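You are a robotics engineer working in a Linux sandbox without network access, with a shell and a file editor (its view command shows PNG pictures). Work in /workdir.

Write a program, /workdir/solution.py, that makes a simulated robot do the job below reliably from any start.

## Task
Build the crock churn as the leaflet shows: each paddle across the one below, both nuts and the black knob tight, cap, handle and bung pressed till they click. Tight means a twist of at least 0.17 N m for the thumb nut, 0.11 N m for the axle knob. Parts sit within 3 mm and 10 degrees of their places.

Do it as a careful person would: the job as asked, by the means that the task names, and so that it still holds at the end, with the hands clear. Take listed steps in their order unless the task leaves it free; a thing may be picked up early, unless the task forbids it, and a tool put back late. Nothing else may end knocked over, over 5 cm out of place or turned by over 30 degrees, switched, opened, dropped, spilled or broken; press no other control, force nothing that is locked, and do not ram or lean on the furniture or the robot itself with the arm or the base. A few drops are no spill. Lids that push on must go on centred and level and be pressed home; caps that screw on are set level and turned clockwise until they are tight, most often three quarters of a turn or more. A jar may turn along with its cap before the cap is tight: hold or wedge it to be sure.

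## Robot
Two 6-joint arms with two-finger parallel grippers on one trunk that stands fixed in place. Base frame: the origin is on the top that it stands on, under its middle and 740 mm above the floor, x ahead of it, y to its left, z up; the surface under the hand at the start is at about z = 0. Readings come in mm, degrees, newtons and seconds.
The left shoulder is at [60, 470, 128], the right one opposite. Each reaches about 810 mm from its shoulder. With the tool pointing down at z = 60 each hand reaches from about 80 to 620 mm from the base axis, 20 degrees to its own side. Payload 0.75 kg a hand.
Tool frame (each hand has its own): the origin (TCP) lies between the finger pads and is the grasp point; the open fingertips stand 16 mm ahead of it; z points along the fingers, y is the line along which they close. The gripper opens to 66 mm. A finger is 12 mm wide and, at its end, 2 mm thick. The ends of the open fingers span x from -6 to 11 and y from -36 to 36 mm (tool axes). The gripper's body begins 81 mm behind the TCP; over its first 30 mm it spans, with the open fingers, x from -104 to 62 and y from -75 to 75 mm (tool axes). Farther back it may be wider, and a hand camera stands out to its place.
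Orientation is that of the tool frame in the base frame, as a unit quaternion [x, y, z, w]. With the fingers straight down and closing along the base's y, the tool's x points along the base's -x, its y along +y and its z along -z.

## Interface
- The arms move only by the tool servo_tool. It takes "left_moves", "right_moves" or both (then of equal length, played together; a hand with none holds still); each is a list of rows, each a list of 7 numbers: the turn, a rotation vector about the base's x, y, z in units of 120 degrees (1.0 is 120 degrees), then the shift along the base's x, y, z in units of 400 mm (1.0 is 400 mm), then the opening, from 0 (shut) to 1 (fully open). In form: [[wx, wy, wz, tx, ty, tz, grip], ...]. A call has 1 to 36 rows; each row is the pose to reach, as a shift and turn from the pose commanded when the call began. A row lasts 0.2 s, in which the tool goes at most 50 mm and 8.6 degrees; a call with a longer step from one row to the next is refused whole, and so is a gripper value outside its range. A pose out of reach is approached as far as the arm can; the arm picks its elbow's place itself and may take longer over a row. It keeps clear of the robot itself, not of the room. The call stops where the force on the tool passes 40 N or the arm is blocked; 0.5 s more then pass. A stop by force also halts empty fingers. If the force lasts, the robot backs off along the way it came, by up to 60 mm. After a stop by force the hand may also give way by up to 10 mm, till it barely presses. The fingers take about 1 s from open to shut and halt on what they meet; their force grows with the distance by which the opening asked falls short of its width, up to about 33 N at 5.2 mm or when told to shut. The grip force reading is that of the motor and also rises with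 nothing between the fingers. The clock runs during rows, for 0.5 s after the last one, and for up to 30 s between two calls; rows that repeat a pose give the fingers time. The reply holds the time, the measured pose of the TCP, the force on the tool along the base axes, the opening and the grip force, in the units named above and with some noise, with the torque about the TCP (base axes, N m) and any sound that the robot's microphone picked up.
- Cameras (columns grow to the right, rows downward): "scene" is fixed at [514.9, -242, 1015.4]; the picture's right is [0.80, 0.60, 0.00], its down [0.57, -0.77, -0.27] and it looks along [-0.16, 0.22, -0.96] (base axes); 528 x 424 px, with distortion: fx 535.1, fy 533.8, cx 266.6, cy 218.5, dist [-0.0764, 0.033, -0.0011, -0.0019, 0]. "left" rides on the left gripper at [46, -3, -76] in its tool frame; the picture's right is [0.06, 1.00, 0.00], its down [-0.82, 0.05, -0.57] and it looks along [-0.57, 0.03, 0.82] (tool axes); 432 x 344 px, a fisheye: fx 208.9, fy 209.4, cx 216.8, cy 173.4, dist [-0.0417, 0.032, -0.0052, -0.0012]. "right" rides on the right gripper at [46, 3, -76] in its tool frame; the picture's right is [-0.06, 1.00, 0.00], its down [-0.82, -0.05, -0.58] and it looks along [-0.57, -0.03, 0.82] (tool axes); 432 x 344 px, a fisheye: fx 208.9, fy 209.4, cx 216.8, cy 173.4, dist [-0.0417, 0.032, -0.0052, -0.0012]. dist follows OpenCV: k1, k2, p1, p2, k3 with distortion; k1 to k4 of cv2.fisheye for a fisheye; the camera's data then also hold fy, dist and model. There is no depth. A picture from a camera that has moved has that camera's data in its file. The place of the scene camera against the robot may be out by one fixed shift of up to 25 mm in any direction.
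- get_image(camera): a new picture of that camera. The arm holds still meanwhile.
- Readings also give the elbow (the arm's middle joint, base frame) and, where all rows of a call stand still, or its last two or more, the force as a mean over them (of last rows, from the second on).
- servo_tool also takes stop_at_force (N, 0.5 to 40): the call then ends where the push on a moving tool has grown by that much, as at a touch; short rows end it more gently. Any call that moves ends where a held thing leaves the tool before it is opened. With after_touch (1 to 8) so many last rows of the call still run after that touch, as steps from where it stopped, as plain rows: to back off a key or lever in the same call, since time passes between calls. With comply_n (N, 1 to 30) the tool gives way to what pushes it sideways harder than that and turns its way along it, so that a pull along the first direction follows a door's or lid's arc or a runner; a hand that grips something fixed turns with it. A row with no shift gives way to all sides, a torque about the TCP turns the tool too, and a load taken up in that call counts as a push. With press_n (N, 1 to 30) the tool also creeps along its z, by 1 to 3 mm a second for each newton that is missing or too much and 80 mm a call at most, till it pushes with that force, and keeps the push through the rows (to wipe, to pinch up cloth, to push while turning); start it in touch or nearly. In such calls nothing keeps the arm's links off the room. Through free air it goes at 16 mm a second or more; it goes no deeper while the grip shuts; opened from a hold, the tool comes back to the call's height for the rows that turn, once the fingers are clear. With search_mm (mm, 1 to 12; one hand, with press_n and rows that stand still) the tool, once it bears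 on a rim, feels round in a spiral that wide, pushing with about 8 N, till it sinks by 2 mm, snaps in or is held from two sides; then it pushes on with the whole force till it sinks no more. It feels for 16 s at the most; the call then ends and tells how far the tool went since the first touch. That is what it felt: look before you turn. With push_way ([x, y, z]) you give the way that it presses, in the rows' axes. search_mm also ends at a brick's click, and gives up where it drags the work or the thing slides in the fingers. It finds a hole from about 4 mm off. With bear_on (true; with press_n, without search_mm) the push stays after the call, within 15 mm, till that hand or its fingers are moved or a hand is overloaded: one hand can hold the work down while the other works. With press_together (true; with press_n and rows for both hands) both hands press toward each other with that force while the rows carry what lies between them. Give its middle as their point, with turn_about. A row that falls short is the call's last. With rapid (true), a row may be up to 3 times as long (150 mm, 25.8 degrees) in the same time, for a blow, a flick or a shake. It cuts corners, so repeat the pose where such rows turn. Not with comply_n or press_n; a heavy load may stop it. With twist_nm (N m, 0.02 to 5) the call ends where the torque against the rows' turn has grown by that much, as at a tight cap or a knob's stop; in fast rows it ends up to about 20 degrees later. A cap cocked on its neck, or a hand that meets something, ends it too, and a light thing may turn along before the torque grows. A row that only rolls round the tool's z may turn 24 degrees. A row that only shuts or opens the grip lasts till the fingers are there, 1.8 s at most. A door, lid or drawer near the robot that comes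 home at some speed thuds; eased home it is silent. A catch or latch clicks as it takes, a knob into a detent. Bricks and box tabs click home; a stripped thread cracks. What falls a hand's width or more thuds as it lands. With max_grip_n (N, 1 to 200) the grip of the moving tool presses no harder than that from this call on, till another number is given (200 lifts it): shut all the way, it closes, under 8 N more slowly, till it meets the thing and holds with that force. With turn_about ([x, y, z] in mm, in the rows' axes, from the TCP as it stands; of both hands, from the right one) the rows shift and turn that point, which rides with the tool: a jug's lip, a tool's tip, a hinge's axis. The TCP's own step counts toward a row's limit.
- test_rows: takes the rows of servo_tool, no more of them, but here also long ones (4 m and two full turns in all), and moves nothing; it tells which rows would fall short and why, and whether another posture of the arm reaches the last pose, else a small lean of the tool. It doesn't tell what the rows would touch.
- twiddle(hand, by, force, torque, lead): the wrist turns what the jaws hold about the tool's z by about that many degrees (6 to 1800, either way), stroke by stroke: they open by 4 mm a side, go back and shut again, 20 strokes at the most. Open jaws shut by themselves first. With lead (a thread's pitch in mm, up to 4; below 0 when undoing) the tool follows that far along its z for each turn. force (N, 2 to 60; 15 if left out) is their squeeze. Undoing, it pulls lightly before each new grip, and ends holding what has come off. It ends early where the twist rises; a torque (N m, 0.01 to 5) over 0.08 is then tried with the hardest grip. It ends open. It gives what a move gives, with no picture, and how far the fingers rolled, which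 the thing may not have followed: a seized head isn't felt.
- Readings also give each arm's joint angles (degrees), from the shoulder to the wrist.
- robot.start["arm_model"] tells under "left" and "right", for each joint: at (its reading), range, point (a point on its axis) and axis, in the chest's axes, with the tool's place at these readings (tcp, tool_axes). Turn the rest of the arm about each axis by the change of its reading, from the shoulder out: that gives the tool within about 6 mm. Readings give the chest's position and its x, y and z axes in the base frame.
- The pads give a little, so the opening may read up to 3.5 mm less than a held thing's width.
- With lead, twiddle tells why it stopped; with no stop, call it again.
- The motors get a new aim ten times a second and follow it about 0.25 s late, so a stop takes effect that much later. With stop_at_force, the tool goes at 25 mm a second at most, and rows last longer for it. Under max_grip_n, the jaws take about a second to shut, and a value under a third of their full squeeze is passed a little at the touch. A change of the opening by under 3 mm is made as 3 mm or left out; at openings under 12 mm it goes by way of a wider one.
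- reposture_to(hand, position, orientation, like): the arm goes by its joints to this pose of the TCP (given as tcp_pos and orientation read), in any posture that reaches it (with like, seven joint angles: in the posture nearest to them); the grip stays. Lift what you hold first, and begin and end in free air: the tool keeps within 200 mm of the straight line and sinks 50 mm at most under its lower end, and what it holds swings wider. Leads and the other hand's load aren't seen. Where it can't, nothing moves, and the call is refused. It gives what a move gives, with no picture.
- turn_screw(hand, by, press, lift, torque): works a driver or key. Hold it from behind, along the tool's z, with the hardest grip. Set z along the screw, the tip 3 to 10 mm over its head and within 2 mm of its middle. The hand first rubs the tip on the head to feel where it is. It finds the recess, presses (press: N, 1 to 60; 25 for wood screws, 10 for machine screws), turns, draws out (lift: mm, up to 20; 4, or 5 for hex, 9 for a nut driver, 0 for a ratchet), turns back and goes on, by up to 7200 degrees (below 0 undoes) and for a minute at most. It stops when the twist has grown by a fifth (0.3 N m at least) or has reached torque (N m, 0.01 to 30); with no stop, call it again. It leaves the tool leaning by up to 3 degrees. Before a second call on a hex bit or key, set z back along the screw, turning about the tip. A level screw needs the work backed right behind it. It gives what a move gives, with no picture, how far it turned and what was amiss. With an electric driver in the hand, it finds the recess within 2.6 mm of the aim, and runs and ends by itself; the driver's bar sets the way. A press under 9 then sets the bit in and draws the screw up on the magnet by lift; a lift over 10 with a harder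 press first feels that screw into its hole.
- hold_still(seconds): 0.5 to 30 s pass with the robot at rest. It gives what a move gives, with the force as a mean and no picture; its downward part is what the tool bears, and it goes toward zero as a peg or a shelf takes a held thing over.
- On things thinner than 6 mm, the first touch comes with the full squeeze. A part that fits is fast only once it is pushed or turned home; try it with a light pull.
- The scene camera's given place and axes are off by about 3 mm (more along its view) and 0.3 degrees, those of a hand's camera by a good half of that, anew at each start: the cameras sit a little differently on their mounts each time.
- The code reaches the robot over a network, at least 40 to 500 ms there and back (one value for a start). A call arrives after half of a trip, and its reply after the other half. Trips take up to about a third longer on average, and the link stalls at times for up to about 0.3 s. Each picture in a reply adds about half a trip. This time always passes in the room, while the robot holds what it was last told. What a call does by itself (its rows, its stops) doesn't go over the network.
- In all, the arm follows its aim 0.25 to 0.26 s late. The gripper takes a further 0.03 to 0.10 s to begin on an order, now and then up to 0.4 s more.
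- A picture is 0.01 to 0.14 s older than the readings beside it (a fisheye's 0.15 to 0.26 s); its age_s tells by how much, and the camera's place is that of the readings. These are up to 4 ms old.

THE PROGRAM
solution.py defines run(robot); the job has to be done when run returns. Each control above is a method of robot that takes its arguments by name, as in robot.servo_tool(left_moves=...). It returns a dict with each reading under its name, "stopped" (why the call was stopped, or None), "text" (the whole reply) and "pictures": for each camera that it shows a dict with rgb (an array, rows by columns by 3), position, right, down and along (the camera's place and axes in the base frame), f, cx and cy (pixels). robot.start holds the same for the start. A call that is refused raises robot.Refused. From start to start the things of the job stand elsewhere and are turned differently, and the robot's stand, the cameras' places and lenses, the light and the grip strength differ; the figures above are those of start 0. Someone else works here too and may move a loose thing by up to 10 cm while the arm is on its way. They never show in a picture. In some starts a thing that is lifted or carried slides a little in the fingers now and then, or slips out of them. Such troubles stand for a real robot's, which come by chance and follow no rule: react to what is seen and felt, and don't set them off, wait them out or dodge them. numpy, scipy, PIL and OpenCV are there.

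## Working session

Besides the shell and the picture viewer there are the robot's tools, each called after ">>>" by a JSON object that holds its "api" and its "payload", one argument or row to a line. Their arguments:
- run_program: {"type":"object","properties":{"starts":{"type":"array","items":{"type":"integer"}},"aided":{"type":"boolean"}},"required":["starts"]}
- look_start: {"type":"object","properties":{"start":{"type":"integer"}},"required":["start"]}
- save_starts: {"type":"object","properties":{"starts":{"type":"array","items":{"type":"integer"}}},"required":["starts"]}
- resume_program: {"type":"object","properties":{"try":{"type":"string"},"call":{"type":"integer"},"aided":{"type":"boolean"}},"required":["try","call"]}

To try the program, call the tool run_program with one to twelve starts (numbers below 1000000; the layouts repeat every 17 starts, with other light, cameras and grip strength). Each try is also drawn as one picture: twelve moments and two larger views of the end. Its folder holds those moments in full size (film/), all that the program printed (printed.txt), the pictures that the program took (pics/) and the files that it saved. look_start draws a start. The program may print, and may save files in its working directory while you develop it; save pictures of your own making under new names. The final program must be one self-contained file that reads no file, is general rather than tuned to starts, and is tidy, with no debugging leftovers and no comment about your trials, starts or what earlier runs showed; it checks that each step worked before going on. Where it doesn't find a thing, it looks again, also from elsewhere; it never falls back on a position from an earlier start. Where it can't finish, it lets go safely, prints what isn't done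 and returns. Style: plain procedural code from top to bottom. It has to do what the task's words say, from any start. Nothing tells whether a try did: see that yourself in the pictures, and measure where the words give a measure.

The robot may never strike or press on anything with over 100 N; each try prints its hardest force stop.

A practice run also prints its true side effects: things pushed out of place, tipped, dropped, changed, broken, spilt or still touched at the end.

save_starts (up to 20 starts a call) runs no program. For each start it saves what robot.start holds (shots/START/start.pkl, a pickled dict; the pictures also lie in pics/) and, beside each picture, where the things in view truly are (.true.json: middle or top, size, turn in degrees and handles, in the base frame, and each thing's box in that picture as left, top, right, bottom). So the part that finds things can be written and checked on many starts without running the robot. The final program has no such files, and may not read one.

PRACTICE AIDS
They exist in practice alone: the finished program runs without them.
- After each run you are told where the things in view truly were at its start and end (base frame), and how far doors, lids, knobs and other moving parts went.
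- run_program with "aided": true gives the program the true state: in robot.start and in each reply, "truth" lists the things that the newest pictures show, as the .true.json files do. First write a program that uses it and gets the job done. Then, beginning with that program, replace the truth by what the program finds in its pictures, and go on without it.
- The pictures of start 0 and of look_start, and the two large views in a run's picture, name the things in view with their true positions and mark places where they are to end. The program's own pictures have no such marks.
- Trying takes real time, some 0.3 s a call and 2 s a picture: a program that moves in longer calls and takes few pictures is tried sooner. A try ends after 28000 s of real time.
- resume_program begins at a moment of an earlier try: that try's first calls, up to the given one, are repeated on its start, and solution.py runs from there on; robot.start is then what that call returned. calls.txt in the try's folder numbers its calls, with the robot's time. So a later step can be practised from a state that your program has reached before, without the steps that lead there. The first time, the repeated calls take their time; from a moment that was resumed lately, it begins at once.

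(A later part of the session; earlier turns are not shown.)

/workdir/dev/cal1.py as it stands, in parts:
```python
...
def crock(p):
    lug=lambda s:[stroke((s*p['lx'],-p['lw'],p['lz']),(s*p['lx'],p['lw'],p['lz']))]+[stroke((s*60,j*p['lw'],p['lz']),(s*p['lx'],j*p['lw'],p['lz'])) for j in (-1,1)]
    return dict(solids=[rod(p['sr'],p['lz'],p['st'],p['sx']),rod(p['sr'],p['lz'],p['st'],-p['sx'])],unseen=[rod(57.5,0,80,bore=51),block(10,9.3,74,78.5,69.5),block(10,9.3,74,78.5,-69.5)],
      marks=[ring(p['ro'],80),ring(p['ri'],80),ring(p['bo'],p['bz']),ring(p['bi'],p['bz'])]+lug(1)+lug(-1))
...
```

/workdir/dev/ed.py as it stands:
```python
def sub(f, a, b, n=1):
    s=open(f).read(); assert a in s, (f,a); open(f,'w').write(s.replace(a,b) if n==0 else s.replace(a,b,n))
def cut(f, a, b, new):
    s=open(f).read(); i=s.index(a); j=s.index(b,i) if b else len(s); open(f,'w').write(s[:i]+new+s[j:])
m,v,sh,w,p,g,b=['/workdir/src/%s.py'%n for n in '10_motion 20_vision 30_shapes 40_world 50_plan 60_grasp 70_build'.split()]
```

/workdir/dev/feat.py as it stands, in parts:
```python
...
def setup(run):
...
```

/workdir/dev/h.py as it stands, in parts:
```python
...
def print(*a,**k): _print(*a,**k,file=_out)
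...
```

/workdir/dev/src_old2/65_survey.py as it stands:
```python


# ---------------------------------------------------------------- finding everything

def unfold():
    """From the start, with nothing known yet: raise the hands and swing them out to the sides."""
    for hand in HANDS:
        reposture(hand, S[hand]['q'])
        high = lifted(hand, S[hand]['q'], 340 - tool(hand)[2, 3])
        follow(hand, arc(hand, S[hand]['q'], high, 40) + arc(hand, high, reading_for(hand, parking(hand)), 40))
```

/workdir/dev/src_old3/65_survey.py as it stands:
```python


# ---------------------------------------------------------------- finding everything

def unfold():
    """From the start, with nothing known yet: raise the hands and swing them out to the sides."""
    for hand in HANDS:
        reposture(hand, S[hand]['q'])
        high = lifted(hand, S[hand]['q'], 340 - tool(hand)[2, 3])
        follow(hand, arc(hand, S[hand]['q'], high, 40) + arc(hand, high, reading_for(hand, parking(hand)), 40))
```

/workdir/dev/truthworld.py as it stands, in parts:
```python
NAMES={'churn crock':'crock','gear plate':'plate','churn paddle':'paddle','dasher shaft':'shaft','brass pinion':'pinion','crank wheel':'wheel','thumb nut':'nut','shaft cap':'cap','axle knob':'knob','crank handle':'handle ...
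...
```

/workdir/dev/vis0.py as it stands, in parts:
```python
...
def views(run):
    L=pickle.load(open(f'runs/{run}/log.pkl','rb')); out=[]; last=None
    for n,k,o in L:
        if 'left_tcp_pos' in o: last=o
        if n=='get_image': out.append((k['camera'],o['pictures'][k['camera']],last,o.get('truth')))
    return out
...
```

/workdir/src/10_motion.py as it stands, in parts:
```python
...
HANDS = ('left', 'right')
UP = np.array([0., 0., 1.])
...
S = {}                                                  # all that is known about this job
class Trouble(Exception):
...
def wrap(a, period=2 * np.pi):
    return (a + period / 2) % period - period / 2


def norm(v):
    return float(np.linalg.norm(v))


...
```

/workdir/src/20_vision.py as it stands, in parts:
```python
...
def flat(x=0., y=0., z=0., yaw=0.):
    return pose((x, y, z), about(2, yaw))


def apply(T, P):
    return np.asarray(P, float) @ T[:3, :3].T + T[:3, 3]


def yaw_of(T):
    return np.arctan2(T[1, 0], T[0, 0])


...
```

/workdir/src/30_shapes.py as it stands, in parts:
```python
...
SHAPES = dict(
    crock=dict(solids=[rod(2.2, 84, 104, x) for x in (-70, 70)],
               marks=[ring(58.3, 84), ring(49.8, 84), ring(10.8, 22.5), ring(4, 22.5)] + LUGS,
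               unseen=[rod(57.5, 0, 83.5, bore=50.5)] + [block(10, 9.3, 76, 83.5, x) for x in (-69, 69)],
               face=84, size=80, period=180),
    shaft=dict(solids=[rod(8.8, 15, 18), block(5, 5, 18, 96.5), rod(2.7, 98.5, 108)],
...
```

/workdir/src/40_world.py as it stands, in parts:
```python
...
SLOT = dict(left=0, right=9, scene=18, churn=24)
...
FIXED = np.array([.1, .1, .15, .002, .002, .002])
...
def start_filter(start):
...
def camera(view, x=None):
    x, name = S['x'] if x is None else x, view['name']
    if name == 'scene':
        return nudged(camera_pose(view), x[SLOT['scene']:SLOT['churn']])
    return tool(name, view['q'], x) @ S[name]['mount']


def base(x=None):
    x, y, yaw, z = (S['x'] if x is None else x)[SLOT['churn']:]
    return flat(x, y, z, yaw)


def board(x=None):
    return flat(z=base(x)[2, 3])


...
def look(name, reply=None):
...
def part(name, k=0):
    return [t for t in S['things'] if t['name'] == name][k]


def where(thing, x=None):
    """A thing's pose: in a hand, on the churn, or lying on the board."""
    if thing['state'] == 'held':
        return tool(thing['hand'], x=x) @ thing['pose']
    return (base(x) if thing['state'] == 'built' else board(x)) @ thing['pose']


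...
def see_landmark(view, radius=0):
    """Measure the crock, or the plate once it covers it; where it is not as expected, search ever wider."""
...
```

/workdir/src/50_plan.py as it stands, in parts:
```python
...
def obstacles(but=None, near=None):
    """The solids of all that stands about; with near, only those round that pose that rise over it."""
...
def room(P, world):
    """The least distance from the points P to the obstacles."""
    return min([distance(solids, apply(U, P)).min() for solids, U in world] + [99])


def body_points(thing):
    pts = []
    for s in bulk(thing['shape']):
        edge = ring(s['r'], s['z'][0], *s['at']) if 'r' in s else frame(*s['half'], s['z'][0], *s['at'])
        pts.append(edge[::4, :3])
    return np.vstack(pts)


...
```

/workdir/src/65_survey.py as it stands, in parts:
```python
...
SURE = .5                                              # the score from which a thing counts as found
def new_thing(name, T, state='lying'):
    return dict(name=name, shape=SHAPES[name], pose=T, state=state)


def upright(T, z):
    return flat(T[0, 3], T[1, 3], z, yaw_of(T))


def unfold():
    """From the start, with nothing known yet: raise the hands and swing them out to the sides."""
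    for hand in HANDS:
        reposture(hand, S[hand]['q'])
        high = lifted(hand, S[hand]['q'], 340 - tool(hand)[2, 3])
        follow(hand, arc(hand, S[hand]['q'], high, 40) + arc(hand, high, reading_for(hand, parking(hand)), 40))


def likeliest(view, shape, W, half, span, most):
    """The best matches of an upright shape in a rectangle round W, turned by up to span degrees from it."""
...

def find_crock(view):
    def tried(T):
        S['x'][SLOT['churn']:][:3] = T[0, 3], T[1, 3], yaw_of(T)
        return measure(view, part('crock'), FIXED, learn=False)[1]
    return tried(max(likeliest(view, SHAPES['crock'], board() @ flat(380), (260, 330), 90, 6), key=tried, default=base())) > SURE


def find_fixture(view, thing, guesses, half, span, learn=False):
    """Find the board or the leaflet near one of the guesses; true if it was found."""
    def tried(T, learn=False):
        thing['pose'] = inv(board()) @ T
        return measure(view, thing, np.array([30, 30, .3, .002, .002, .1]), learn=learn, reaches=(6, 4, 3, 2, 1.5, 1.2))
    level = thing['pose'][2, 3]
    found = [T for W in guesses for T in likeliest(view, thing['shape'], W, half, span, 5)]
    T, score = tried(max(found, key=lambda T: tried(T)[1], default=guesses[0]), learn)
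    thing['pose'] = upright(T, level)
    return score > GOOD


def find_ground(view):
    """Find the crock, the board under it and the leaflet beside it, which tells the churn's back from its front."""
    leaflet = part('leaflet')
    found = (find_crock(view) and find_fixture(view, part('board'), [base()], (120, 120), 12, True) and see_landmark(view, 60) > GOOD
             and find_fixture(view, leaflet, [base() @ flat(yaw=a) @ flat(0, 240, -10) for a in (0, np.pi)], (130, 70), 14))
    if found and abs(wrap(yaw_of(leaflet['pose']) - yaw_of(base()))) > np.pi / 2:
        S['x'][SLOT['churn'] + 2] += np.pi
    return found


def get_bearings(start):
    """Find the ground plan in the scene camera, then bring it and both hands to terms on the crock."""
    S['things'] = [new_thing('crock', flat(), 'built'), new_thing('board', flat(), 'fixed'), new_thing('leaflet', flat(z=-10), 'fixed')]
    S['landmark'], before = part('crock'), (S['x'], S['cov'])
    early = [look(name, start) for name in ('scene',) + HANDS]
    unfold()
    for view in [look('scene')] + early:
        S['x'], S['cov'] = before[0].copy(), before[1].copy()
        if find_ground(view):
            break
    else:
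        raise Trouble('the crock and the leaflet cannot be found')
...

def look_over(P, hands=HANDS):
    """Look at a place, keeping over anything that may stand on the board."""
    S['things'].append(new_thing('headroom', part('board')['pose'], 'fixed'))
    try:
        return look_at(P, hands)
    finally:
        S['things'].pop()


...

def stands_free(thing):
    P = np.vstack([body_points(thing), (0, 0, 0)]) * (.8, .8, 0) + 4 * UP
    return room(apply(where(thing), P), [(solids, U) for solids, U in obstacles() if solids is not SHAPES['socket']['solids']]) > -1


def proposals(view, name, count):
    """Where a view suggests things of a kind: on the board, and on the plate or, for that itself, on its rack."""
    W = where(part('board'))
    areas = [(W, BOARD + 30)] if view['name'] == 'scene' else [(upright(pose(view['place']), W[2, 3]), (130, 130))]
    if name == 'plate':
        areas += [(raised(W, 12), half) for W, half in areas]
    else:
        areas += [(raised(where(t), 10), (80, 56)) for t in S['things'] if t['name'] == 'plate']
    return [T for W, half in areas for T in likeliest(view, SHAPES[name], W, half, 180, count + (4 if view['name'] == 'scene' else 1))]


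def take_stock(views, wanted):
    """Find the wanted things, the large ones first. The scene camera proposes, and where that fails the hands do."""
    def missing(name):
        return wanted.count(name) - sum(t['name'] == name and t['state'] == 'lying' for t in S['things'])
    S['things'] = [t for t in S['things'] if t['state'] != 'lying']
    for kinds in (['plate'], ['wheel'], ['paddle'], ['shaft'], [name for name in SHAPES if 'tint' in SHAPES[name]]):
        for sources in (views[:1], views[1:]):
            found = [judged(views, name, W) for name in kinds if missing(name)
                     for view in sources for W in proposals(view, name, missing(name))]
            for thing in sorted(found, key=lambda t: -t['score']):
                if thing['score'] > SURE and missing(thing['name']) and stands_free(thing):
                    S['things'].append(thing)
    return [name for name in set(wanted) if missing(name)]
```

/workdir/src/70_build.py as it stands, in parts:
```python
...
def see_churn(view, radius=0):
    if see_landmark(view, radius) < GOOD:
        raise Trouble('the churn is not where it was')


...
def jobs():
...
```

View /workdir/pics/a.png

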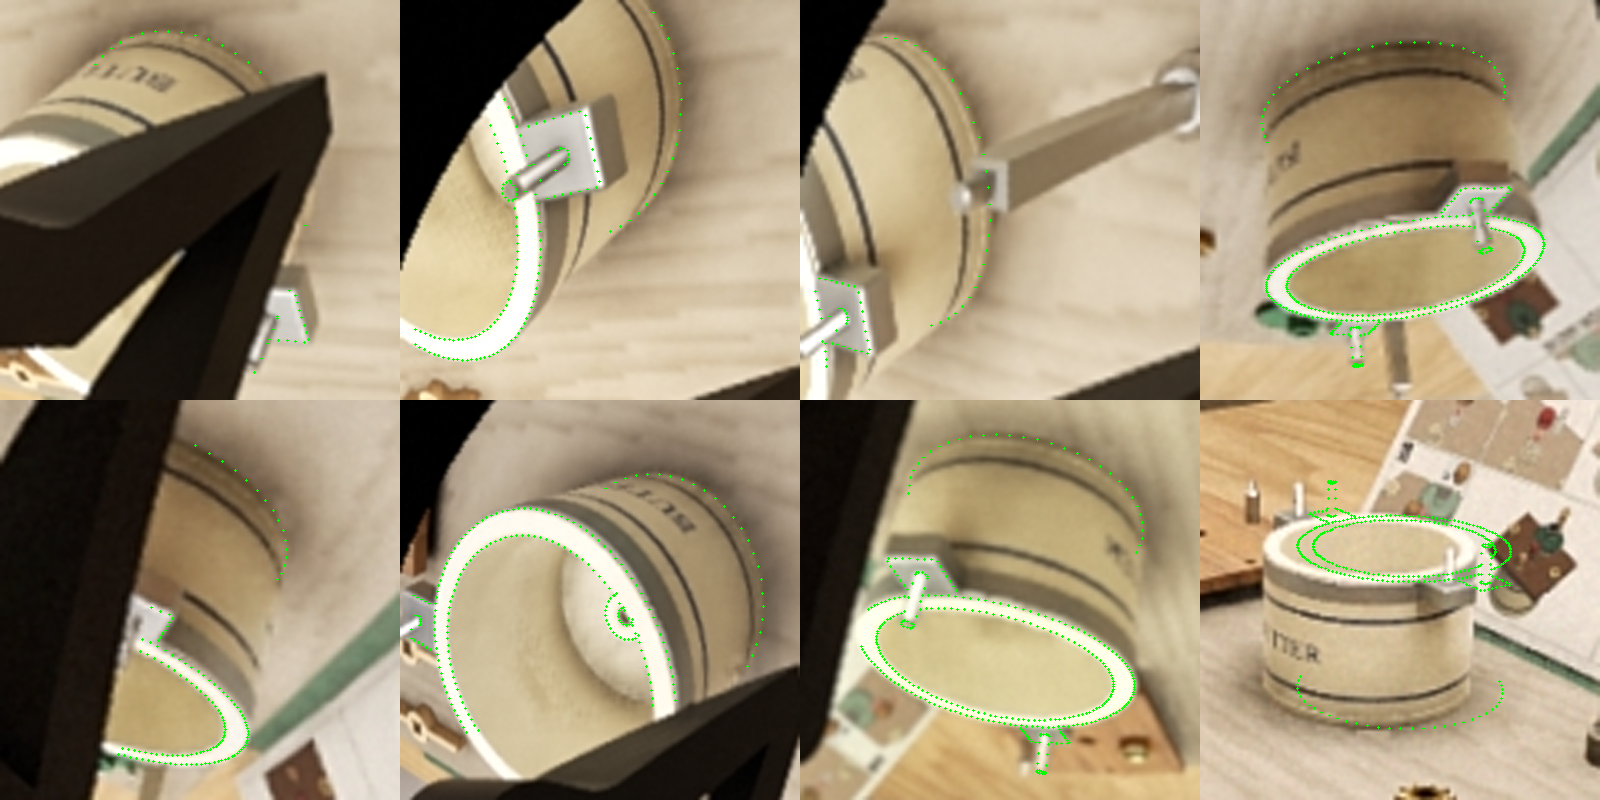

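```bash
cd /workdir && cat > dev/t.py <<'E'
exec(open('/workdir/dev/feat.py').read())
V=setup('021_start22'); view=V[0]
S['things'] = [new_thing('crock', flat(), 'built'), new_thing('board', flat(), 'fixed'), new_thing('leaflet', flat(z=-10), 'fixed')]
S['landmark']=part('crock'); _m=measure
def measure(v,t,*a,**k):
    r=_m(v,t,*a,**k); print(t['name'],k.get('learn'),'%.2f'%r[1],r[0][:3,3].round(1),np.degrees(yaw_of(r[0])).round(1),S['x'][18:21]); return r
find_ground(view)
E
python dev/t.py
```

```text
crock False 0.75 [341.5 -62.    8.3] -44.8 [0. 0. 0.]
crock False 0.74 [341.5 -62.    8.2] -44.7 [0. 0. 0.]
crock False 0.62 [333.5   2.6  28.2] -42.9 [0. 0. 0.]
crock False 0.56 [329.9  -2.3  26.9] 18.4 [0. 0. 0.]
crock False 0.64 [341.3 -62.6   8.5] -21.2 [0. 0. 0.]
crock False 0.53 [347.9 -45.3  11.9] -33.8 [0. 0. 0.]
crock False 0.75 [341.5 -62.    8.3] -44.8 [0. 0. 0.]
board False 0.79 [364.5  -1.4  26.1] -45.3 [0. 0. 0.]
board False 0.73 [352.9  -4.   17.3] -46.0 [0. 0. 0.]
board False 0.69 [370.3 -14.7  21.6] -45.4 [0. 0. 0.]
board False 0.71 [411.   10.6   6.4] -44.6 [0. 0. 0.]
board False 0.67 [313.4  41.9  21.7] -45.7 [0. 0. 0.]
board True 0.79 [368.7  -6.5  10.2] -45.3 [ 1.1  15.73 10.24]
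crock False 0.27 [336.6 -53.1   9.8] -46.7 [ 1.1  15.73 10.24]
crock False 0.55 [332.7 -10.4  10.5] -47.4 [ 1.1  15.73 10.24]
crock False 0.56 [338.5  -6.9  10.5] -47.8 [ 1.1  15.73 10.24]
crock False 0.27 [336.5 -52.9   9.9] -46.8 [ 1.1  15.73 10.24]
crock False 0.36 [358.4 -76.9  10.3] -31.9 [ 1.1  15.73 10.24]
crock False 0.47 [344.4 -18.5   9.8] -54.0 [ 1.1  15.73 10.24]
crock False 0.28 [336.7 -53.5   9.8] -46.2 [ 1.1  15.73 10.24]
crock False 0.57 [332.7 -11.7  10.4] -44.0 [ 1.1  15.73 10.24]
crock False 0.55 [332.7  -9.4  10.4] -44.1 [ 1.1  15.73 10.24]
crock None 0.56 [339.1  -9.5  10.3] -47.8 [ 1.74 14.14 12.87]
leaflet False 0.32 [556.5 235.3  -0.1] -54.1 [ 1.74 14.14 12.87]
leaflet False 0.33 [561.1 227.8   0.1] -53.7 [ 1.74 14.14 12.87]
leaflet False 0.32 [520.8 292.   -1.1] -51.1 [ 1.74 14.14 12.87]
leaflet False 0.26 [634.9  96.8   0.2] -52.9 [ 1.74 14.14 12.87]
leaflet False 0.27 [619.1 117.4   0.2] -53.0 [ 1.74 14.14 12.87]
leaflet False 0.69 [ 184.2 -184.1   -1.4] 133.2 [ 1.74 14.14 12.87]
leaflet False 0.69 [ 184.2 -184.1   -1.5] 133.2 [ 1.74 14.14 12.87]
leaflet False 0.44 [ 151.1 -168.3    1.6] 120.9 [ 1.74 14.14 12.87]
leaflet False 0.69 [ 184.2 -184.    -1.4] 133.2 [ 1.74 14.14 12.87]
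leaflet False 0.43 [ 166.7 -166.3   -0.9] 139.7 [ 1.74 14.14 12.87]
leaflet False 0.69 [ 184.2 -184.    -1.4] 133.2 [ 1.74 14.14 12.87]
```

```bash
cd /workdir && cat > dev/t.py <<'E'
exec(open('/workdir/dev/ed.py').read()); s='/workdir/src/65_survey.py'
cut(s,'def find_crock','def look_over','''def find_crock(view):
    def tried(T):
        S['x'][SLOT['churn']:][:3] = T[0, 3], T[1, 3], yaw_of(T)
        return measure(view, part('crock'), FIXED, learn=False)[1]
    tried(max(likeliest(view, SHAPES['crock'], board() @ flat(380), (260, 330), 90, 6), key=tried, default=base()))
    return measure(view, part('crock'), FIXED)[1] > SURE


def find_fixture(view, thing, guesses, half, span):
    """Find the board or the leaflet near one of the guesses; true if it was found."""
    def tried(T):
        return measure(view, dict(thing, pose=inv(board()) @ T), np.array([20, 20, .3, .002, .002, .05]), learn=False)[::-1]
    found = [tried(T) for W in guesses for T in likeliest(view, thing['shape'], W, half, span, 8)]
    score, T = max(found + [(SURE, None)], key=first)
    if score > SURE:
        thing['pose'] = upright(T, thing['pose'][2, 3])
    return score > SURE


def find_ground(view):
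    """Find the crock, the board under it and the leaflet beside it, which tells the churn's back from its front."""
    if not (find_crock(view) and find_fixture(view, part('board'), [base()], (120, 120), 12)):
        return False
    sides = [base() @ flat(yaw=a) @ flat(0, 240, -10) for a in (0, np.pi)]
    facing = [W for W in sides if (inv(W) @ camera(view))[:3, 3] @ (0, -.87, .5) > 300]
    if not find_fixture(view, part('leaflet'), facing, (130, 70), 14):
        return False
    S['x'][SLOT['churn'] + 2] += np.pi * (abs(wrap(yaw_of(where(part('leaflet'))) - yaw_of(base()))) > np.pi / 2)
    return True


def get_bearings(start):
    """Find the ground plan in the scene camera, then bring that and both hands to terms on the crock."""
    S['things'] = [new_thing('crock', flat(), 'built'), new_thing('board', flat(), 'fixed'), new_thing('leaflet', flat(z=-10), 'fixed')]
    S['landmark'] = part('crock')
    unfold()
    for reply in (None, start):
        start_filter(start)
        view = look('scene', reply)
        if find_ground(view):
            break
    else:
        raise Trouble('the crock and the leaflet cannot be found')
    for hand in sorted(HANDS, key=lambda hand: -norm(S[hand]['shoulder'] - where(part('leaflet'))[:3, 3])):
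        fixtures = [(thing, inv(camera(view)) @ where(thing)) for thing in (part('board'), part('leaflet'))]
        see_churn(look_over(apply(base(), 84 * UP), [hand]), 25)
        see_landmark(view)
        for thing, T in fixtures:
            find_fixture(view, thing, [upright(camera(view) @ T, where(thing)[2, 3])], (25, 25), 2)


''')
E
python dev/t.py; (python dev/ground.py runs > /tmp/g1 2>&1 & python dev/ground.py scene 15 16 108 122 131 136 137 140 102 100 0 > /tmp/g2 2>&1; wait); cat /tmp/g1 /tmp/g2
```

```text
17 True 6s [0.86 0.88 0.96] crock [  0.5 -23.6  -0.    0.1] board [ 0.3 -0. ] leaf [-1.5  0.7 -0.2]
18 True 10s [0.9  0.88 0.94] crock [ 10.4 -19.9   0.   -0. ] board [ 0.5 -0.1] leaf [-0.4 -0.1  0.1]
19 True 9s [0.76 0.86 0.95] crock [ 15.6 -13.6  -0.    0. ] board [ 1.4 -0.1] leaf [0.5 0.2 0.3]
20 True 6s [0.9  0.82 0.91] crock [  9.1 -21.7   0.    0.6] board [-1.5  1. ] leaf [ 2.2 -0.2 -0.5]
22 True 11s [0.75 0.83 0.89] crock [-11.7 -14.6  -0.1   0.2] board [ 6.7 -4.4] leaf [ 3.3 -2.3  0.2]
23 True 10s [0.91 0.86 0.93] crock [14.4  2.7  0.  -0.3] board [0.6 0.4] leaf [0.1 0.1 0.1]
24 True 6s [0.9  0.87 0.96] crock [ -9.5 -19.7   0.2   0.4] board [1.8 0.5] leaf [ 1.7  0.2 -0.5]
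25 True 9s [0.88 0.88 0.94] crock [2.6 3.9 0.  0.2] board [0.7 0.3] leaf [-0.4 -0.4 -0.4]
28 True 11s [0.83 0.86 0.94] crock [ 16.7 -10.3  -0.    0.3] board [1.3 0.2] leaf [ 1.5 -0.3  0.1]
30 True 11s [0.91 0.89 0.93] crock [11.   2.6 -0.  -0.2] board [ 0.7 -0.2] leaf [0.9 0.1 0.3]
33 True 10s [0.71 0.84 0.94] crock [ -0.8 -23.6   0.    0.1] board [1.7 1. ] leaf [ 0.2  0.6 -0.3]
15 True 10s [0.87 0.87 0.88] crock [ 7.6 21.9  0.  -0.2] board [-1.5 -1.6] leaf [ 0.1  0.8 -0.1]
16 True 9s [0.91 0.84 0.9 ] crock [ -7.8 -22.6  -0.   -0. ] board [-1.5 -1.8] leaf [-0.7 -0.8 -0.5]
108 True 5s [0.8  0.8  0.83] crock [-16.4   7.4  -0.    0.7] board [-6.4 -2.1] leaf [ 5.1  1.8 -0.9]
122 True 9s [0.87 0.85 0.83] crock [-10.6 -16.4  -0.1  -0.2] board [-2.2 -1.8] leaf [-0.5 -0.5 -0.3]
131 True 10s [0.86 0.82 0.77] crock [-18.5   4.9   0.1  -0.4] board [-0.4 -0.2] leaf [ 0.1 -0.5 -0.1]
136 True 10s [0.92 0.8  0.83] crock [ 13.3 -23.6   0.1   0.3] board [-0.6  0.6] leaf [-0.5  0.6 -0.3]
137 True 10s [0.72 0.87 0.84] crock [-12.4  12.    0.   -0. ] board [2.2 1.7] leaf [ 4.9  1.7 -0.4]
140 True 5s [0.8  0.8  0.93] crock [-21.9  -2.1   0.    0.1] board [-0.3 -0.1] leaf None
102 True 6s [0.82 0.72 0.89] crock [ -3.4 -25.6   0.    0.5] board [1.1 0. ] leaf [ 1.9  0.1 -0.8]
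100 True 11s [0.91 0.81 0.83] crock [20.7  1.4 -0.1  0.1] board [ 0.6 -0.5] leaf [ 1.1  0.1 -0.2]
0 True 9s [0.84 0.8  0.81] crock [ -8.1 -19.3   0.1  -0.1] board [0.8 0.3] leaf [-1.3  0.3 -0.2]
```

```bash
cd /workdir && cat > dev/stock.py <<'E'
exec(open('/workdir/dev/feat.py').read())
WANT=[j['name'] for j in jobs()]
mode=sys.argv[1]
for s in map(int,sys.argv[2:]):
    V=setup('021_start%d'%s); view=V[0]; truth=view['truth']
    S['things'] = [new_thing('crock', flat(), 'built'), new_thing('board', flat(), 'fixed'), new_thing('leaflet', flat(z=-10), 'fixed')]
    S['landmark']=part('crock'); find_ground(view)
    for v in V[1:3]:
        fixtures = [(thing, inv(camera(view)) @ where(thing)) for thing in (part('board'), part('leaflet'))]
        see_churn(v,25); see_landmark(view)
        for thing, T in fixtures: find_fixture(view, thing, [upright(camera(view) @ T, where(thing)[2, 3])], (25, 25), 2)
    for v,P in zip(V[4:],((145,50),(175,-105),(300,-105),(270,30),(-240,-115),(-240,30))): v['place']=apply(base(),(*P,10))
    ALL=[]; _j=globals().get('_j') or judged
    def judged(*a): t=_j(*a); ALL.append(t); return t
    if mode=='hands': view=dict(view,clear=view['clear']*0,ground=np.array([150,140,130.]))
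    t0=time.time(); miss=take_stock([view]+(V[4:] if mode!='scene' else []),WANT)
    out=[]
    def err(t): return min((norm(where(t)[:2,3]-x['centre'][:2]),abs(wrap(np.degrees(yaw_of(where(t)))-x['yaw'],t['shape']['period'] or 1e-9)),where(t)[2,3]-x['foot_top_z'][0]) for x in truth if NAMES.get(x['name'])==t['name'])
    L=[t for t in S['things'] if t['state']=='lying']; l=part('leaflet')
    print(s,'%.0fs'%(time.time()-t0),'missing',miss,'leaf err %.1f'%err(l)[0],' '.join('%s %.2f/%.0f%s'%(t['name'][:3],t['score'],err(t)[0],'!' if err(t)[0]>9 or err(t)[1]>6 or abs(err(t)[2])>4 else '') for t in L))
    wrong=sorted([t for t in ALL if err(t)[0]>12],key=lambda t:-t['score'])
    print('    wrong:',' '.join('%s %.2f%s@%s'%(t['name'][:3],t['score'],'F' if stands_free(t) else '',(inv(base())@where(t))[:3,3].round().astype(int).tolist()) for t in wrong[:3]+[t for t in wrong if stands_free(t)][:2]),flush=True)
E
(python dev/stock.py all 17 18 19 20 22 > /tmp/g1 2>&1 & python dev/stock.py all 23 24 25 28 30 33 > /tmp/g2 2>&1; wait); cat /tmp/g1 /tmp/g2
```

```text
17 24s missing [] leaf err 1.7 pla 0.76/3 whe 0.71/1! pad 0.88/1 pad 0.87/4 pad 0.85/4 pad 0.84/2 sha 0.73/1 nut 0.83/1 nut 0.82/1 kno 0.80/2 han 0.79/1 cap 0.75/1 bun 0.73/2 pin 0.76/1
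    wrong: pad 0.65F@[-227, -32, 22] nut 0.57@[-177, -147, 0] pad 0.55@[178, 125, 0] pad 0.65F@[-227, -32, 22] pad 0.47F@[-198, -235, 0]
18 23s missing [] leaf err 4.2 pla 0.78/6 whe 0.78/7 pad 0.88/5 pad 0.88/6 pad 0.88/4 pad 0.84/3 sha 0.63/3 kno 0.79/7 nut 0.76/6 nut 0.76/7 cap 0.70/6 han 0.70/9 bun 0.63/8 pin 0.68/6
    wrong: nut 0.69F@[0, 4, 0] nut 0.60@[-182, -85, 0] nut 0.58@[-307, -85, 0] nut 0.69F@[0, 4, 0] whe 0.46F@[0, 0, 0]
19 25s missing [] leaf err 3.3 pla 0.73/6 whe 0.83/4 pad 0.86/6 pad 0.86/6 pad 0.84/6 pad 0.80/3 sha 0.62/2 nut 0.81/3 kno 0.80/4 nut 0.80/4 han 0.75/4 cap 0.71/4 bun 0.67/5 pin 0.65/4!
    wrong: nut 0.65@[-179, -151, 0] nut 0.61@[-304, -150, 0] nut 0.59@[-304, -88, 0] kno 0.36F@[-201, 113, 22] bun 0.35F@[-164, -10, 22]
20 27s missing [] leaf err 10.7 pla 0.75/11! whe 0.71/7! pad 0.87/12! pad 0.86/14! pad 0.84/13! pad 0.83/9! sha 0.63/10! nut 0.84/8 nut 0.79/8 han 0.74/8 cap 0.74/7 kno 0.79/9! pin 0.69/7 bun 0.69/8
    wrong: pad 0.87@[-305, -90, 0] pad 0.86@[-178, -90, 0] pad 0.84@[-305, -152, 0] whe 0.43F@[0, 0, 0] pad 0.40F@[-231, 181, 0]
22 23s missing [] leaf err 8.8 pla 0.75/5 whe 0.71/6! pad 0.87/6 pad 0.85/5 pad 0.85/5 pad 0.84/6 sha 0.55/5! nut 0.81/6 kno 0.79/8 nut 0.78/6 han 0.72/6 bun 0.72/5 cap 0.71/7 pin 0.63/7!
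    wrong: nut 0.53@[144, -72, 0] pla 0.51@[-250, 44, 0] pla 0.48F@[-7, -284, 12] pla 0.48F@[-7, -284, 12] pad 0.46F@[85, -200, 0]
23 25s missing [] leaf err 7.3 pla 0.78/5 whe 0.83/5 pad 0.88/5 pad 0.88/6 pad 0.87/4 pad 0.82/7 sha 0.61/6 nut 0.84/5 han 0.83/4 nut 0.82/4 kno 0.78/5 cap 0.77/5 bun 0.75/4 pin 0.73/5
    wrong: nut 0.64F@[0, 4, 0] nut 0.63@[-179, -88, 0] nut 0.59@[-305, -88, 0] nut 0.64F@[0, 4, 0] whe 0.52F@[0, 0, 0]
24 24s missing [] leaf err 4.4 pla 0.77/3 whe 0.70/3 pad 0.87/3 pad 0.87/2 pad 0.86/2 pad 0.82/2 sha 0.57/3 nut 0.76/3 nut 0.73/3 kno 0.72/4 han 0.70/3 cap 0.66/3 pin 0.62/4! bun 0.53/3
    wrong: nut 0.59@[-307, -148, 0] nut 0.57@[-181, -86, 0] nut 0.57@[-307, -86, 0] whe 0.52F@[1, 0, 0] sha 0.38F@[-194, 126, 0]
25 25s missing [] leaf err 3.1 pla 0.75/4 whe 0.84/2 pad 0.86/4 pad 0.84/3 pad 0.83/4 pad 0.81/4 sha 0.62/2 nut 0.84/1 nut 0.81/1 han 0.80/1 kno 0.77/2 cap 0.74/1 bun 0.73/2 pin 0.70/2
    wrong: nut 0.63@[-180, -82, 0] nut 0.61@[-179, -143, 0] nut 0.58@[-305, -145, 0] sha 0.48F@[-218, 133, 22] sha 0.45F@[-220, 110, 22]
28 24s missing [] leaf err 2.7 pla 0.77/5 whe 0.84/2 pad 0.88/5 pad 0.88/4 pad 0.86/4 pad 0.82/3 sha 0.63/2! nut 0.85/3 nut 0.83/3 kno 0.80/4 han 0.79/3 cap 0.77/4 pin 0.71/4 bun 0.74/1
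    wrong: nut 0.63@[-180, -148, 0] nut 0.62@[-180, -87, 0] nut 0.60@[-306, -148, 0] sha 0.50F@[44, 1, 0] sha 0.49F@[-206, 107, 22]
30 24s missing [] leaf err 9.3 pla 0.74/7 whe 0.80/8 pad 0.87/9 pad 0.86/9! pad 0.84/8 pad 0.84/8 sha 0.61/8 nut 0.81/8 nut 0.80/8 kno 0.79/9 cap 0.75/8 han 0.73/8 pin 0.65/9! bun 0.66/8
    wrong: nut 0.68F@[2, 5, 0] nut 0.60@[-179, -89, 0] whe 0.53F@[0, 0, 0] nut 0.68F@[2, 5, 0] whe 0.53F@[0, 0, 0]
33 23s missing [] leaf err 4.7 pla 0.75/2 whe 0.76/3 pad 0.87/3 pad 0.87/3 pad 0.85/2 pad 0.84/5 sha 0.54/6! nut 0.79/4 kno 0.76/5 nut 0.74/3 han 0.72/3 cap 0.67/3 pin 0.63/3 bun 0.62/3
    wrong: nut 0.63@[-181, -85, 0] nut 0.60@[-307, -147, 0] nut 0.58@[-306, -85, 0] sha 0.45F@[-215, 132, 0] sha 0.40F@[-215, 132, 0]
```

```bash
cd /workdir && cat > dev/t.py <<'E'
exec(open('/workdir/dev/ed.py').read()); s='/workdir/src/65_survey.py'
cut(s,'def stands_free','def proposals','''def stands_free(thing):
    """Whether a thing could stand there: outside the crock, in nothing else, and not in the air."""
    W, world = where(thing), [(solids, U) for solids, U in obstacles() if solids is not SHAPES['socket']['solids']]
    P = apply(W, np.vstack([body_points(thing), (0, 0, 0)]) * (.8, .8, 0))
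    if thing['pose'][2, 3] > 15:
        return room(P + 4 * UP, world) > -1 and room(P[-1:] - 4 * UP, world) < 0
    return room(P + 4 * UP, world) > -1 and norm((W - base())[:2, 3]) > 60


''')
cut(s,"        for sources in (views[:1], views[1:]):","    return [name for name in set","""        found = []
        for sources, enough in ((views[:1], SURE + .12), (views[1:], SURE - .04)):
            found += [judged(views, name, W) for name in kinds if missing(name)
                      for view in sources for W in proposals(view, name, missing(name))]
            for thing in sorted(found, key=lambda t: -t['score']):
                if thing['score'] > enough and missing(thing['name']) and stands_free(thing):
                    S['things'].append(thing)
""")
sub('/workdir/dev/stock.py',"""'%s %.2f/%.0f%s'%(t['name'][:3],t['score'],err(t)[0],'!' if err(t)[0]>9 or err(t)[1]>6 or abs(err(t)[2])>4 else '')""","""'%s %.2f%s'%(t['name'][:3],t['score'],'!%d,%d,%d'%err(t) if err(t)[0]>15 or err(t)[1]>6 or abs(err(t)[2])>4 else '')""")
sub('/workdir/dev/stock.py',"if err(t)[0]>12]","if err(t)[0]>17]"); sub('/workdir/dev/stock.py',"wrong[:3]+[t for t in wrong if stands_free(t)][:2]","[t for t in wrong if stands_free(t)][:3]")
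E
python dev/t.py; (python dev/stock.py all 17 19 20 22 24 28 33 > /tmp/g1 2>&1 & python dev/stock.py hands 17 22 24 > /tmp/g2 2>&1; wait); cat /tmp/g1 /tmp/g2
```

```text
Still running in the background as job /tmp/bash_jobs.1000/681c6d4fc469 (pid 8100).
```

```bash
cat /tmp/g1 /tmp/g2
```

```text
17 22s missing [] leaf err 1.7 pla 0.76 whe 0.71!1,47,0 pad 0.88 pad 0.87 pad 0.85 pad 0.84 sha 0.73 nut 0.83 nut 0.82 kno 0.80 han 0.79 cap 0.75 bun 0.73 pin 0.76
    wrong: pad 0.47F@[-198, -235, 0] pad 0.44F@[-186, 181, 0] sha 0.35F@[-240, -6, 22]
19 32s missing [] leaf err 3.3 pla 0.73 whe 0.83 pad 0.86 pad 0.86 pad 0.84 pad 0.80 sha 0.63 nut 0.81 kno 0.80 nut 0.80 han 0.75 cap 0.71 bun 0.67 pin 0.65!3,85,0
    wrong: sha 0.56F@[-145, 128, 0] sha 0.41F@[-218, -218, 0] sha 0.38F@[-218, -217, 0]
20 25s missing [] leaf err 10.7 pla 0.75 whe 0.71!6,109,0 pad 0.87 pad 0.86 pad 0.84 pad 0.83 sha 0.63 nut 0.84 nut 0.79 han 0.74 cap 0.74 kno 0.79 pin 0.69 bun 0.69
    wrong: pad 0.40F@[-231, 181, 0] pad 0.35F@[-219, -26, 22] sha 0.33F@[218, 154, 0]
22 30s missing [] leaf err 8.8 pla 0.75 whe 0.71!5,31,0 pad 0.87 pad 0.85 pad 0.85 pad 0.84 sha 0.60 nut 0.81 kno 0.79 nut 0.78 han 0.72 bun 0.72 cap 0.71 pin 0.63!6,81,0
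    wrong: pla 0.48F@[-7, -284, 12] pad 0.46F@[85, -200, 0] pla 0.46F@[-130, -250, 0]
24 32s missing [] leaf err 4.4 pla 0.77 whe 0.70 pad 0.87 pad 0.87 pad 0.86 pad 0.82 sha 0.60!3,7,0 nut 0.76 nut 0.73 kno 0.72 han 0.70 cap 0.66 pin 0.62!3,81,0 bun 0.53
    wrong: sha 0.42F@[-190, 95, 0] sha 0.40F@[40, 121, 0] sha 0.38F@[-221, -234, 0]
28 23s missing [] leaf err 2.7 pla 0.77 whe 0.84 pad 0.88 pad 0.88 pad 0.86 pad 0.82 sha 0.63!1,10,0 nut 0.85 nut 0.83 kno 0.80 han 0.79 cap 0.77 pin 0.71 bun 0.74
    wrong: sha 0.35F@[-238, -8, 22] pad 0.31F@[-210, -24, 22] pad 0.31F@[304, -187, 0]
33 32s missing [] leaf err 4.7 pla 0.75 whe 0.76 pad 0.87 pad 0.87 pad 0.85 pad 0.84 sha 0.60!5,7,0 nut 0.79 kno 0.76 nut 0.74 han 0.72 cap 0.67 pin 0.63 bun 0.62
    wrong: sha 0.45F@[-215, 132, 0] sha 0.40F@[-215, 132, 0] sha 0.39F@[-223, -251, 0]
17 279s missing [] leaf err 1.7 pla 0.74 whe 0.78 pad 0.88 pad 0.87 pad 0.85 pad 0.84 sha 0.74 nut 0.83 nut 0.82 kno 0.80 pin 0.76 han 0.76 cap 0.76 bun 0.74
    wrong: pad 0.51F@[170, -311, 0] pla 0.48F@[132, -255, 12] pla 0.48F@[322, -278, 12]
```

```bash
cd /workdir; ls; wc -l src/*.py; ps aux | grep -E "python|stock" | head; cat mk; cat src/10_motion.py
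```

```text
__pycache__
ck
dev
lib0.py
mk
pics
runs
shots
show
solution.py
src
start0
sum
  199 src/10_motion.py
  236 src/20_vision.py
   49 src/30_shapes.py
  181 src/40_world.py
  236 src/50_plan.py
  179 src/60_grasp.py
  161 src/65_survey.py
  318 src/70_build.py
 1559 total
agent     8428  0.0  0.0   4320  2692 ?        S    09:05   0:00 grep -E python|stock
#!/bin/sh
cd /workdir; cat src/*.py dev/truthworld.py dev/spy.py dev/h.py dev/$1.py > solution.py; python -m py_compile solution.py
from itertools import product

import numpy as np
from numpy.linalg import inv
import cv2
from scipy.spatial.transform import Rotation
from scipy.optimize import least_squares

HANDS = ('left', 'right')
UP = np.array([0., 0., 1.])
LINK_TO_TOOL = np.array([[0., 0, 1], [0, 1, 0], [-1, 0, 0]])
STICTION = np.radians([.33, .7, .45, .25, .2, .35])      # first guess of each joint's dead band
STIFFNESS = 160                                         # of shoulder and elbow, in N m a radian
S = {}                                                  # all that is known about this job


class Trouble(Exception):
    pass


def turn(w):
    return Rotation.from_rotvec(w).as_matrix()


def rotvec(R):
    return Rotation.from_matrix(R).as_rotvec()


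def about(axis, a):
    c, s = np.cos(a), np.sin(a)
    i, j = (axis + 1) % 3, (axis + 2) % 3
    R = np.eye(3)
    R[i, i], R[i, j], R[j, i], R[j, j] = c, -s, s, c
    return R


def wrap(a, period=2 * np.pi):
    return (a + period / 2) % period - period / 2


def norm(v):
    return float(np.linalg.norm(v))


def first(pair):
    return pair[0]


def new_arm(start, hand):
    model = start['arm_model'][hand]
    pts = np.array(model['point']) + start['chest position']
    tcp = np.array(model['tcp']) + start['chest position']
    S[hand] = dict(shoulder=pts[1], links=(norm(pts[3] - pts[1]), norm(pts[5] - pts[3]), norm(tcp - pts[5])),
                   grip=1., held=None, rest=None, lost=True, lag=np.column_stack([np.zeros(6), STICTION]),
                   lag_cov=np.array([np.diag([.015, d * .3]) ** 2 for d in STICTION]))
    S[hand]['q'] = S[hand]['aim'] = joints(hand, *read_pose(start, hand))


def read_pose(reply, hand):
    return np.array(reply[hand + '_tcp_pos'], float), Rotation.from_quat(reply[hand + '_orientation']).as_matrix()


def chain(hand, q):
    """Elbow, wrist, TCP and tool axes for the angles: azimuth, lift, bend, twist, pitch, roll."""
    upper, fore, tool = S[hand]['links']
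    R = about(2, q[0]) @ about(1, -q[1])
    elbow = S[hand]['shoulder'] + upper * R[:, 0]
    R = R @ about(1, q[2])
    wrist = elbow + fore * R[:, 0]
    R = R @ about(0, q[3]) @ about(1, q[4]) @ about(0, q[5])
    return elbow, wrist, wrist + tool * R[:, 0], R @ LINK_TO_TOOL


def joints(hand, p, R):
    """Inverse of chain; a place out of reach gives a straight arm."""
    upper, fore, tool = S[hand]['links']
    w = p - tool * R[:, 2] - S[hand]['shoulder']
    d = min(norm(w), upper + fore - 1e-3)
    azimuth = np.arctan2(w[1], w[0])
    lift = np.arctan2(w[2], np.hypot(w[0], w[1])) + np.arccos((upper ** 2 + d ** 2 - fore ** 2) / (2 * upper * d))
    bend = np.arccos((d ** 2 - upper ** 2 - fore ** 2) / (2 * upper * fore))
    W = (about(2, azimuth) @ about(1, bend - lift)).T @ R @ LINK_TO_TOOL.T
    return np.array([azimuth, lift, bend, np.arctan2(W[1, 0], -W[2, 0]), np.arccos(np.clip(W[0, 0], -1, 1)),
                     np.arctan2(W[0, 1], W[0, 2])])


def note(reply):
    S['reply'] = reply
    S['clicked'] = S.get('clicked') or any(word in str(reply.get('heard')) for word in ('click', 'snap'))
    for hand in HANDS:
        S[hand].update(q=joints(hand, *read_pose(reply, hand)), gap=reply[hand + '_finger_gap'])
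    return reply


def fell_short(reply):
    return bool(reply['stopped']) or any('out of reach' in key for key in reply)


def send(hand, aims, grips=None, **options):
    """Play joint aims as rows, in as many calls as they need."""
    arm = S[hand]
    grips = [arm['grip']] * len(aims) if grips is None else grips
    rows, (p0, R0) = [], chain(hand, arm['aim'])[2:]
    for i, (aim, grip) in enumerate(zip(aims, grips)):
        p, R = chain(hand, aim)[2:]
        rows.append([*(rotvec(R @ R0.T) / np.radians(120)).tolist(), *((p - p0) / 400).tolist(), float(grip)])
        if i == len(aims) - 1 or len(rows) == 36 or np.abs(rows[-1][:6]).max() > .8:
            reply = note(S['robot'].servo_tool(**{hand + '_moves': rows}, **options))
            arm['aim'], arm['grip'], rows, p0, R0 = aim, grip, [], p, R
            if fell_short(reply):
                lose_aim(hand)
                break
    if arm['held'] and arm['gap'] < arm['held']['shape']['width'] - 6:
        raise Trouble('the %s slipped out of the fingers' % arm['held']['name'])
    return reply


def lose_aim(hand):
    """After a call that moved the aim by itself, it is known only roughly until the next reposture."""
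    S[hand].update(aim=S[hand]['q'].copy(), lost=True, rest=None)


def reposture(hand, q):
    """Go by the joints to q, in free air. From then on the commanded pose is known exactly."""
    arm = S[hand]
    aim = q + arm['lag'][:, 0]
    p, R = chain(hand, aim)[2:]
    reply = note(S['robot'].reposture_to(hand=hand, position=p.tolist(), orientation=Rotation.from_matrix(R).as_quat().tolist()))
    arm['aim'], arm['lost'], arm['rest'] = aim, False, None
    if fell_short(reply):
        lose_aim(hand)
    return reply


def learn_lag(hand, lag, way, travel):
    """A moving joint trails its aim by an offset plus a dead band; keep both up to date."""
    arm = S[hand]
    if np.abs(lag - arm['lag'][:, 0] - way * arm['lag'][:, 1]).max() > np.radians(2.2):
        return
    for j in range(6):
        cov = arm['lag_cov'][j]
        cov += np.diag([2e-4 + (.003, .04, .04, .003, .005, .003)[j] * travel, 1e-4 + .002 * travel]) ** 2
        if way[j]:
            H = np.array([1., way[j]])
            gain = cov @ H / (H @ cov @ H + 1.6e-3 ** 2)
            arm['lag'][j] += gain * (lag[j] - H @ arm['lag'][j])
            cov -= np.outer(gain, H @ cov)
    arm['lag'][:, 0] = np.clip(arm['lag'][:, 0], -.045, .045)
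    arm['lag'][:, 1] = np.clip(arm['lag'][:, 1], .3 * STICTION, 2 * STICTION)


def follow(hand, path, learn=True, grip=None, shift=0., **options):
    """Take the joints along a path, leading each by its dead band in the way it is to go, then ease the lead."""
    arm = S[hand]
    start = arm['q']
    lead, at, way, aims, arm['rest'] = arm['aim'] - start + shift, start.copy(), np.zeros(6), [], None
    for q in path:
        moves = np.abs(q - at) > np.radians([.03, .03, .05, .1, .1, .15])
        way[moves] = np.sign(q - at)[moves]
        at[moves] = q[moves]
        lead[moves] = (arm['lag'][:, 0] + way * arm['lag'][:, 1])[moves]
        aims.append(at + lead)
    aims = spaced(hand, aims)
    aims += aims[-1:] * 2 + [aims[-1] - .7 * way * arm['lag'][:, 1]]
    reply = send(hand, aims, None if grip is None else [grip] * len(aims), **options)
    if learn and not arm['lost']:
        learn_lag(hand, aims[-2] - arm['q'], way * (np.abs(arm['q'] - start) > np.array([.012, .012, .012, .004, .004, .004])), np.abs(path[-1] - start)[1:3].max())
    return reply


def spaced(hand, aims):
    """Put in more rows where a step would be too long."""
    out, last = [], S[hand]['aim']
    for aim in aims:
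        (p0, R0), (p1, R1) = chain(hand, last)[2:], chain(hand, aim)[2:]
        n = int(max(norm(p1 - p0) / 46, np.degrees(norm(rotvec(R1 @ R0.T))) / 8.2)) + 1
        out += [last + (aim - last) * (i + 1) / n for i in range(n)]
        last = aim
    return out


def eased(n):
    parts = np.ones(n) if n < 3 else np.r_[.5, np.ones(n - 1), .5]
    return np.cumsum(parts) / parts.sum()


def line(hand, q0, q1, step):
    """Joint path that takes the TCP straight from q0 to q1, easing in and out."""
    (p0, R0), (p1, R1) = chain(hand, q0)[2:], chain(hand, q1)[2:]
    swing = max(abs(q1[5] - q0[5] - q1[0] + q0[0]), norm(rotvec(R1 @ R0.T)))
    n = int(max(norm(p1 - p0) / step, np.degrees(swing) / 7.5)) + 1
    return [joints(hand, p0 + f * (p1 - p0), chain(hand, q0 + f * (q1 - q0))[3]) for f in eased(n)]


def arc(hand, q0, q1, step):
    """Joint path on which all joints turn evenly."""
    ends = [chain(hand, q0 + f * (q1 - q0))[2:] for f in np.linspace(0, 1, 7)]
    n = max(max(norm(b[0] - a[0]) / step, np.degrees(norm(rotvec(b[1] @ a[1].T))) / 7.5) for a, b in zip(ends, ends[1:]))
    return [q0 + f * (q1 - q0) for f in eased(int(6 * n) + 1)]
```

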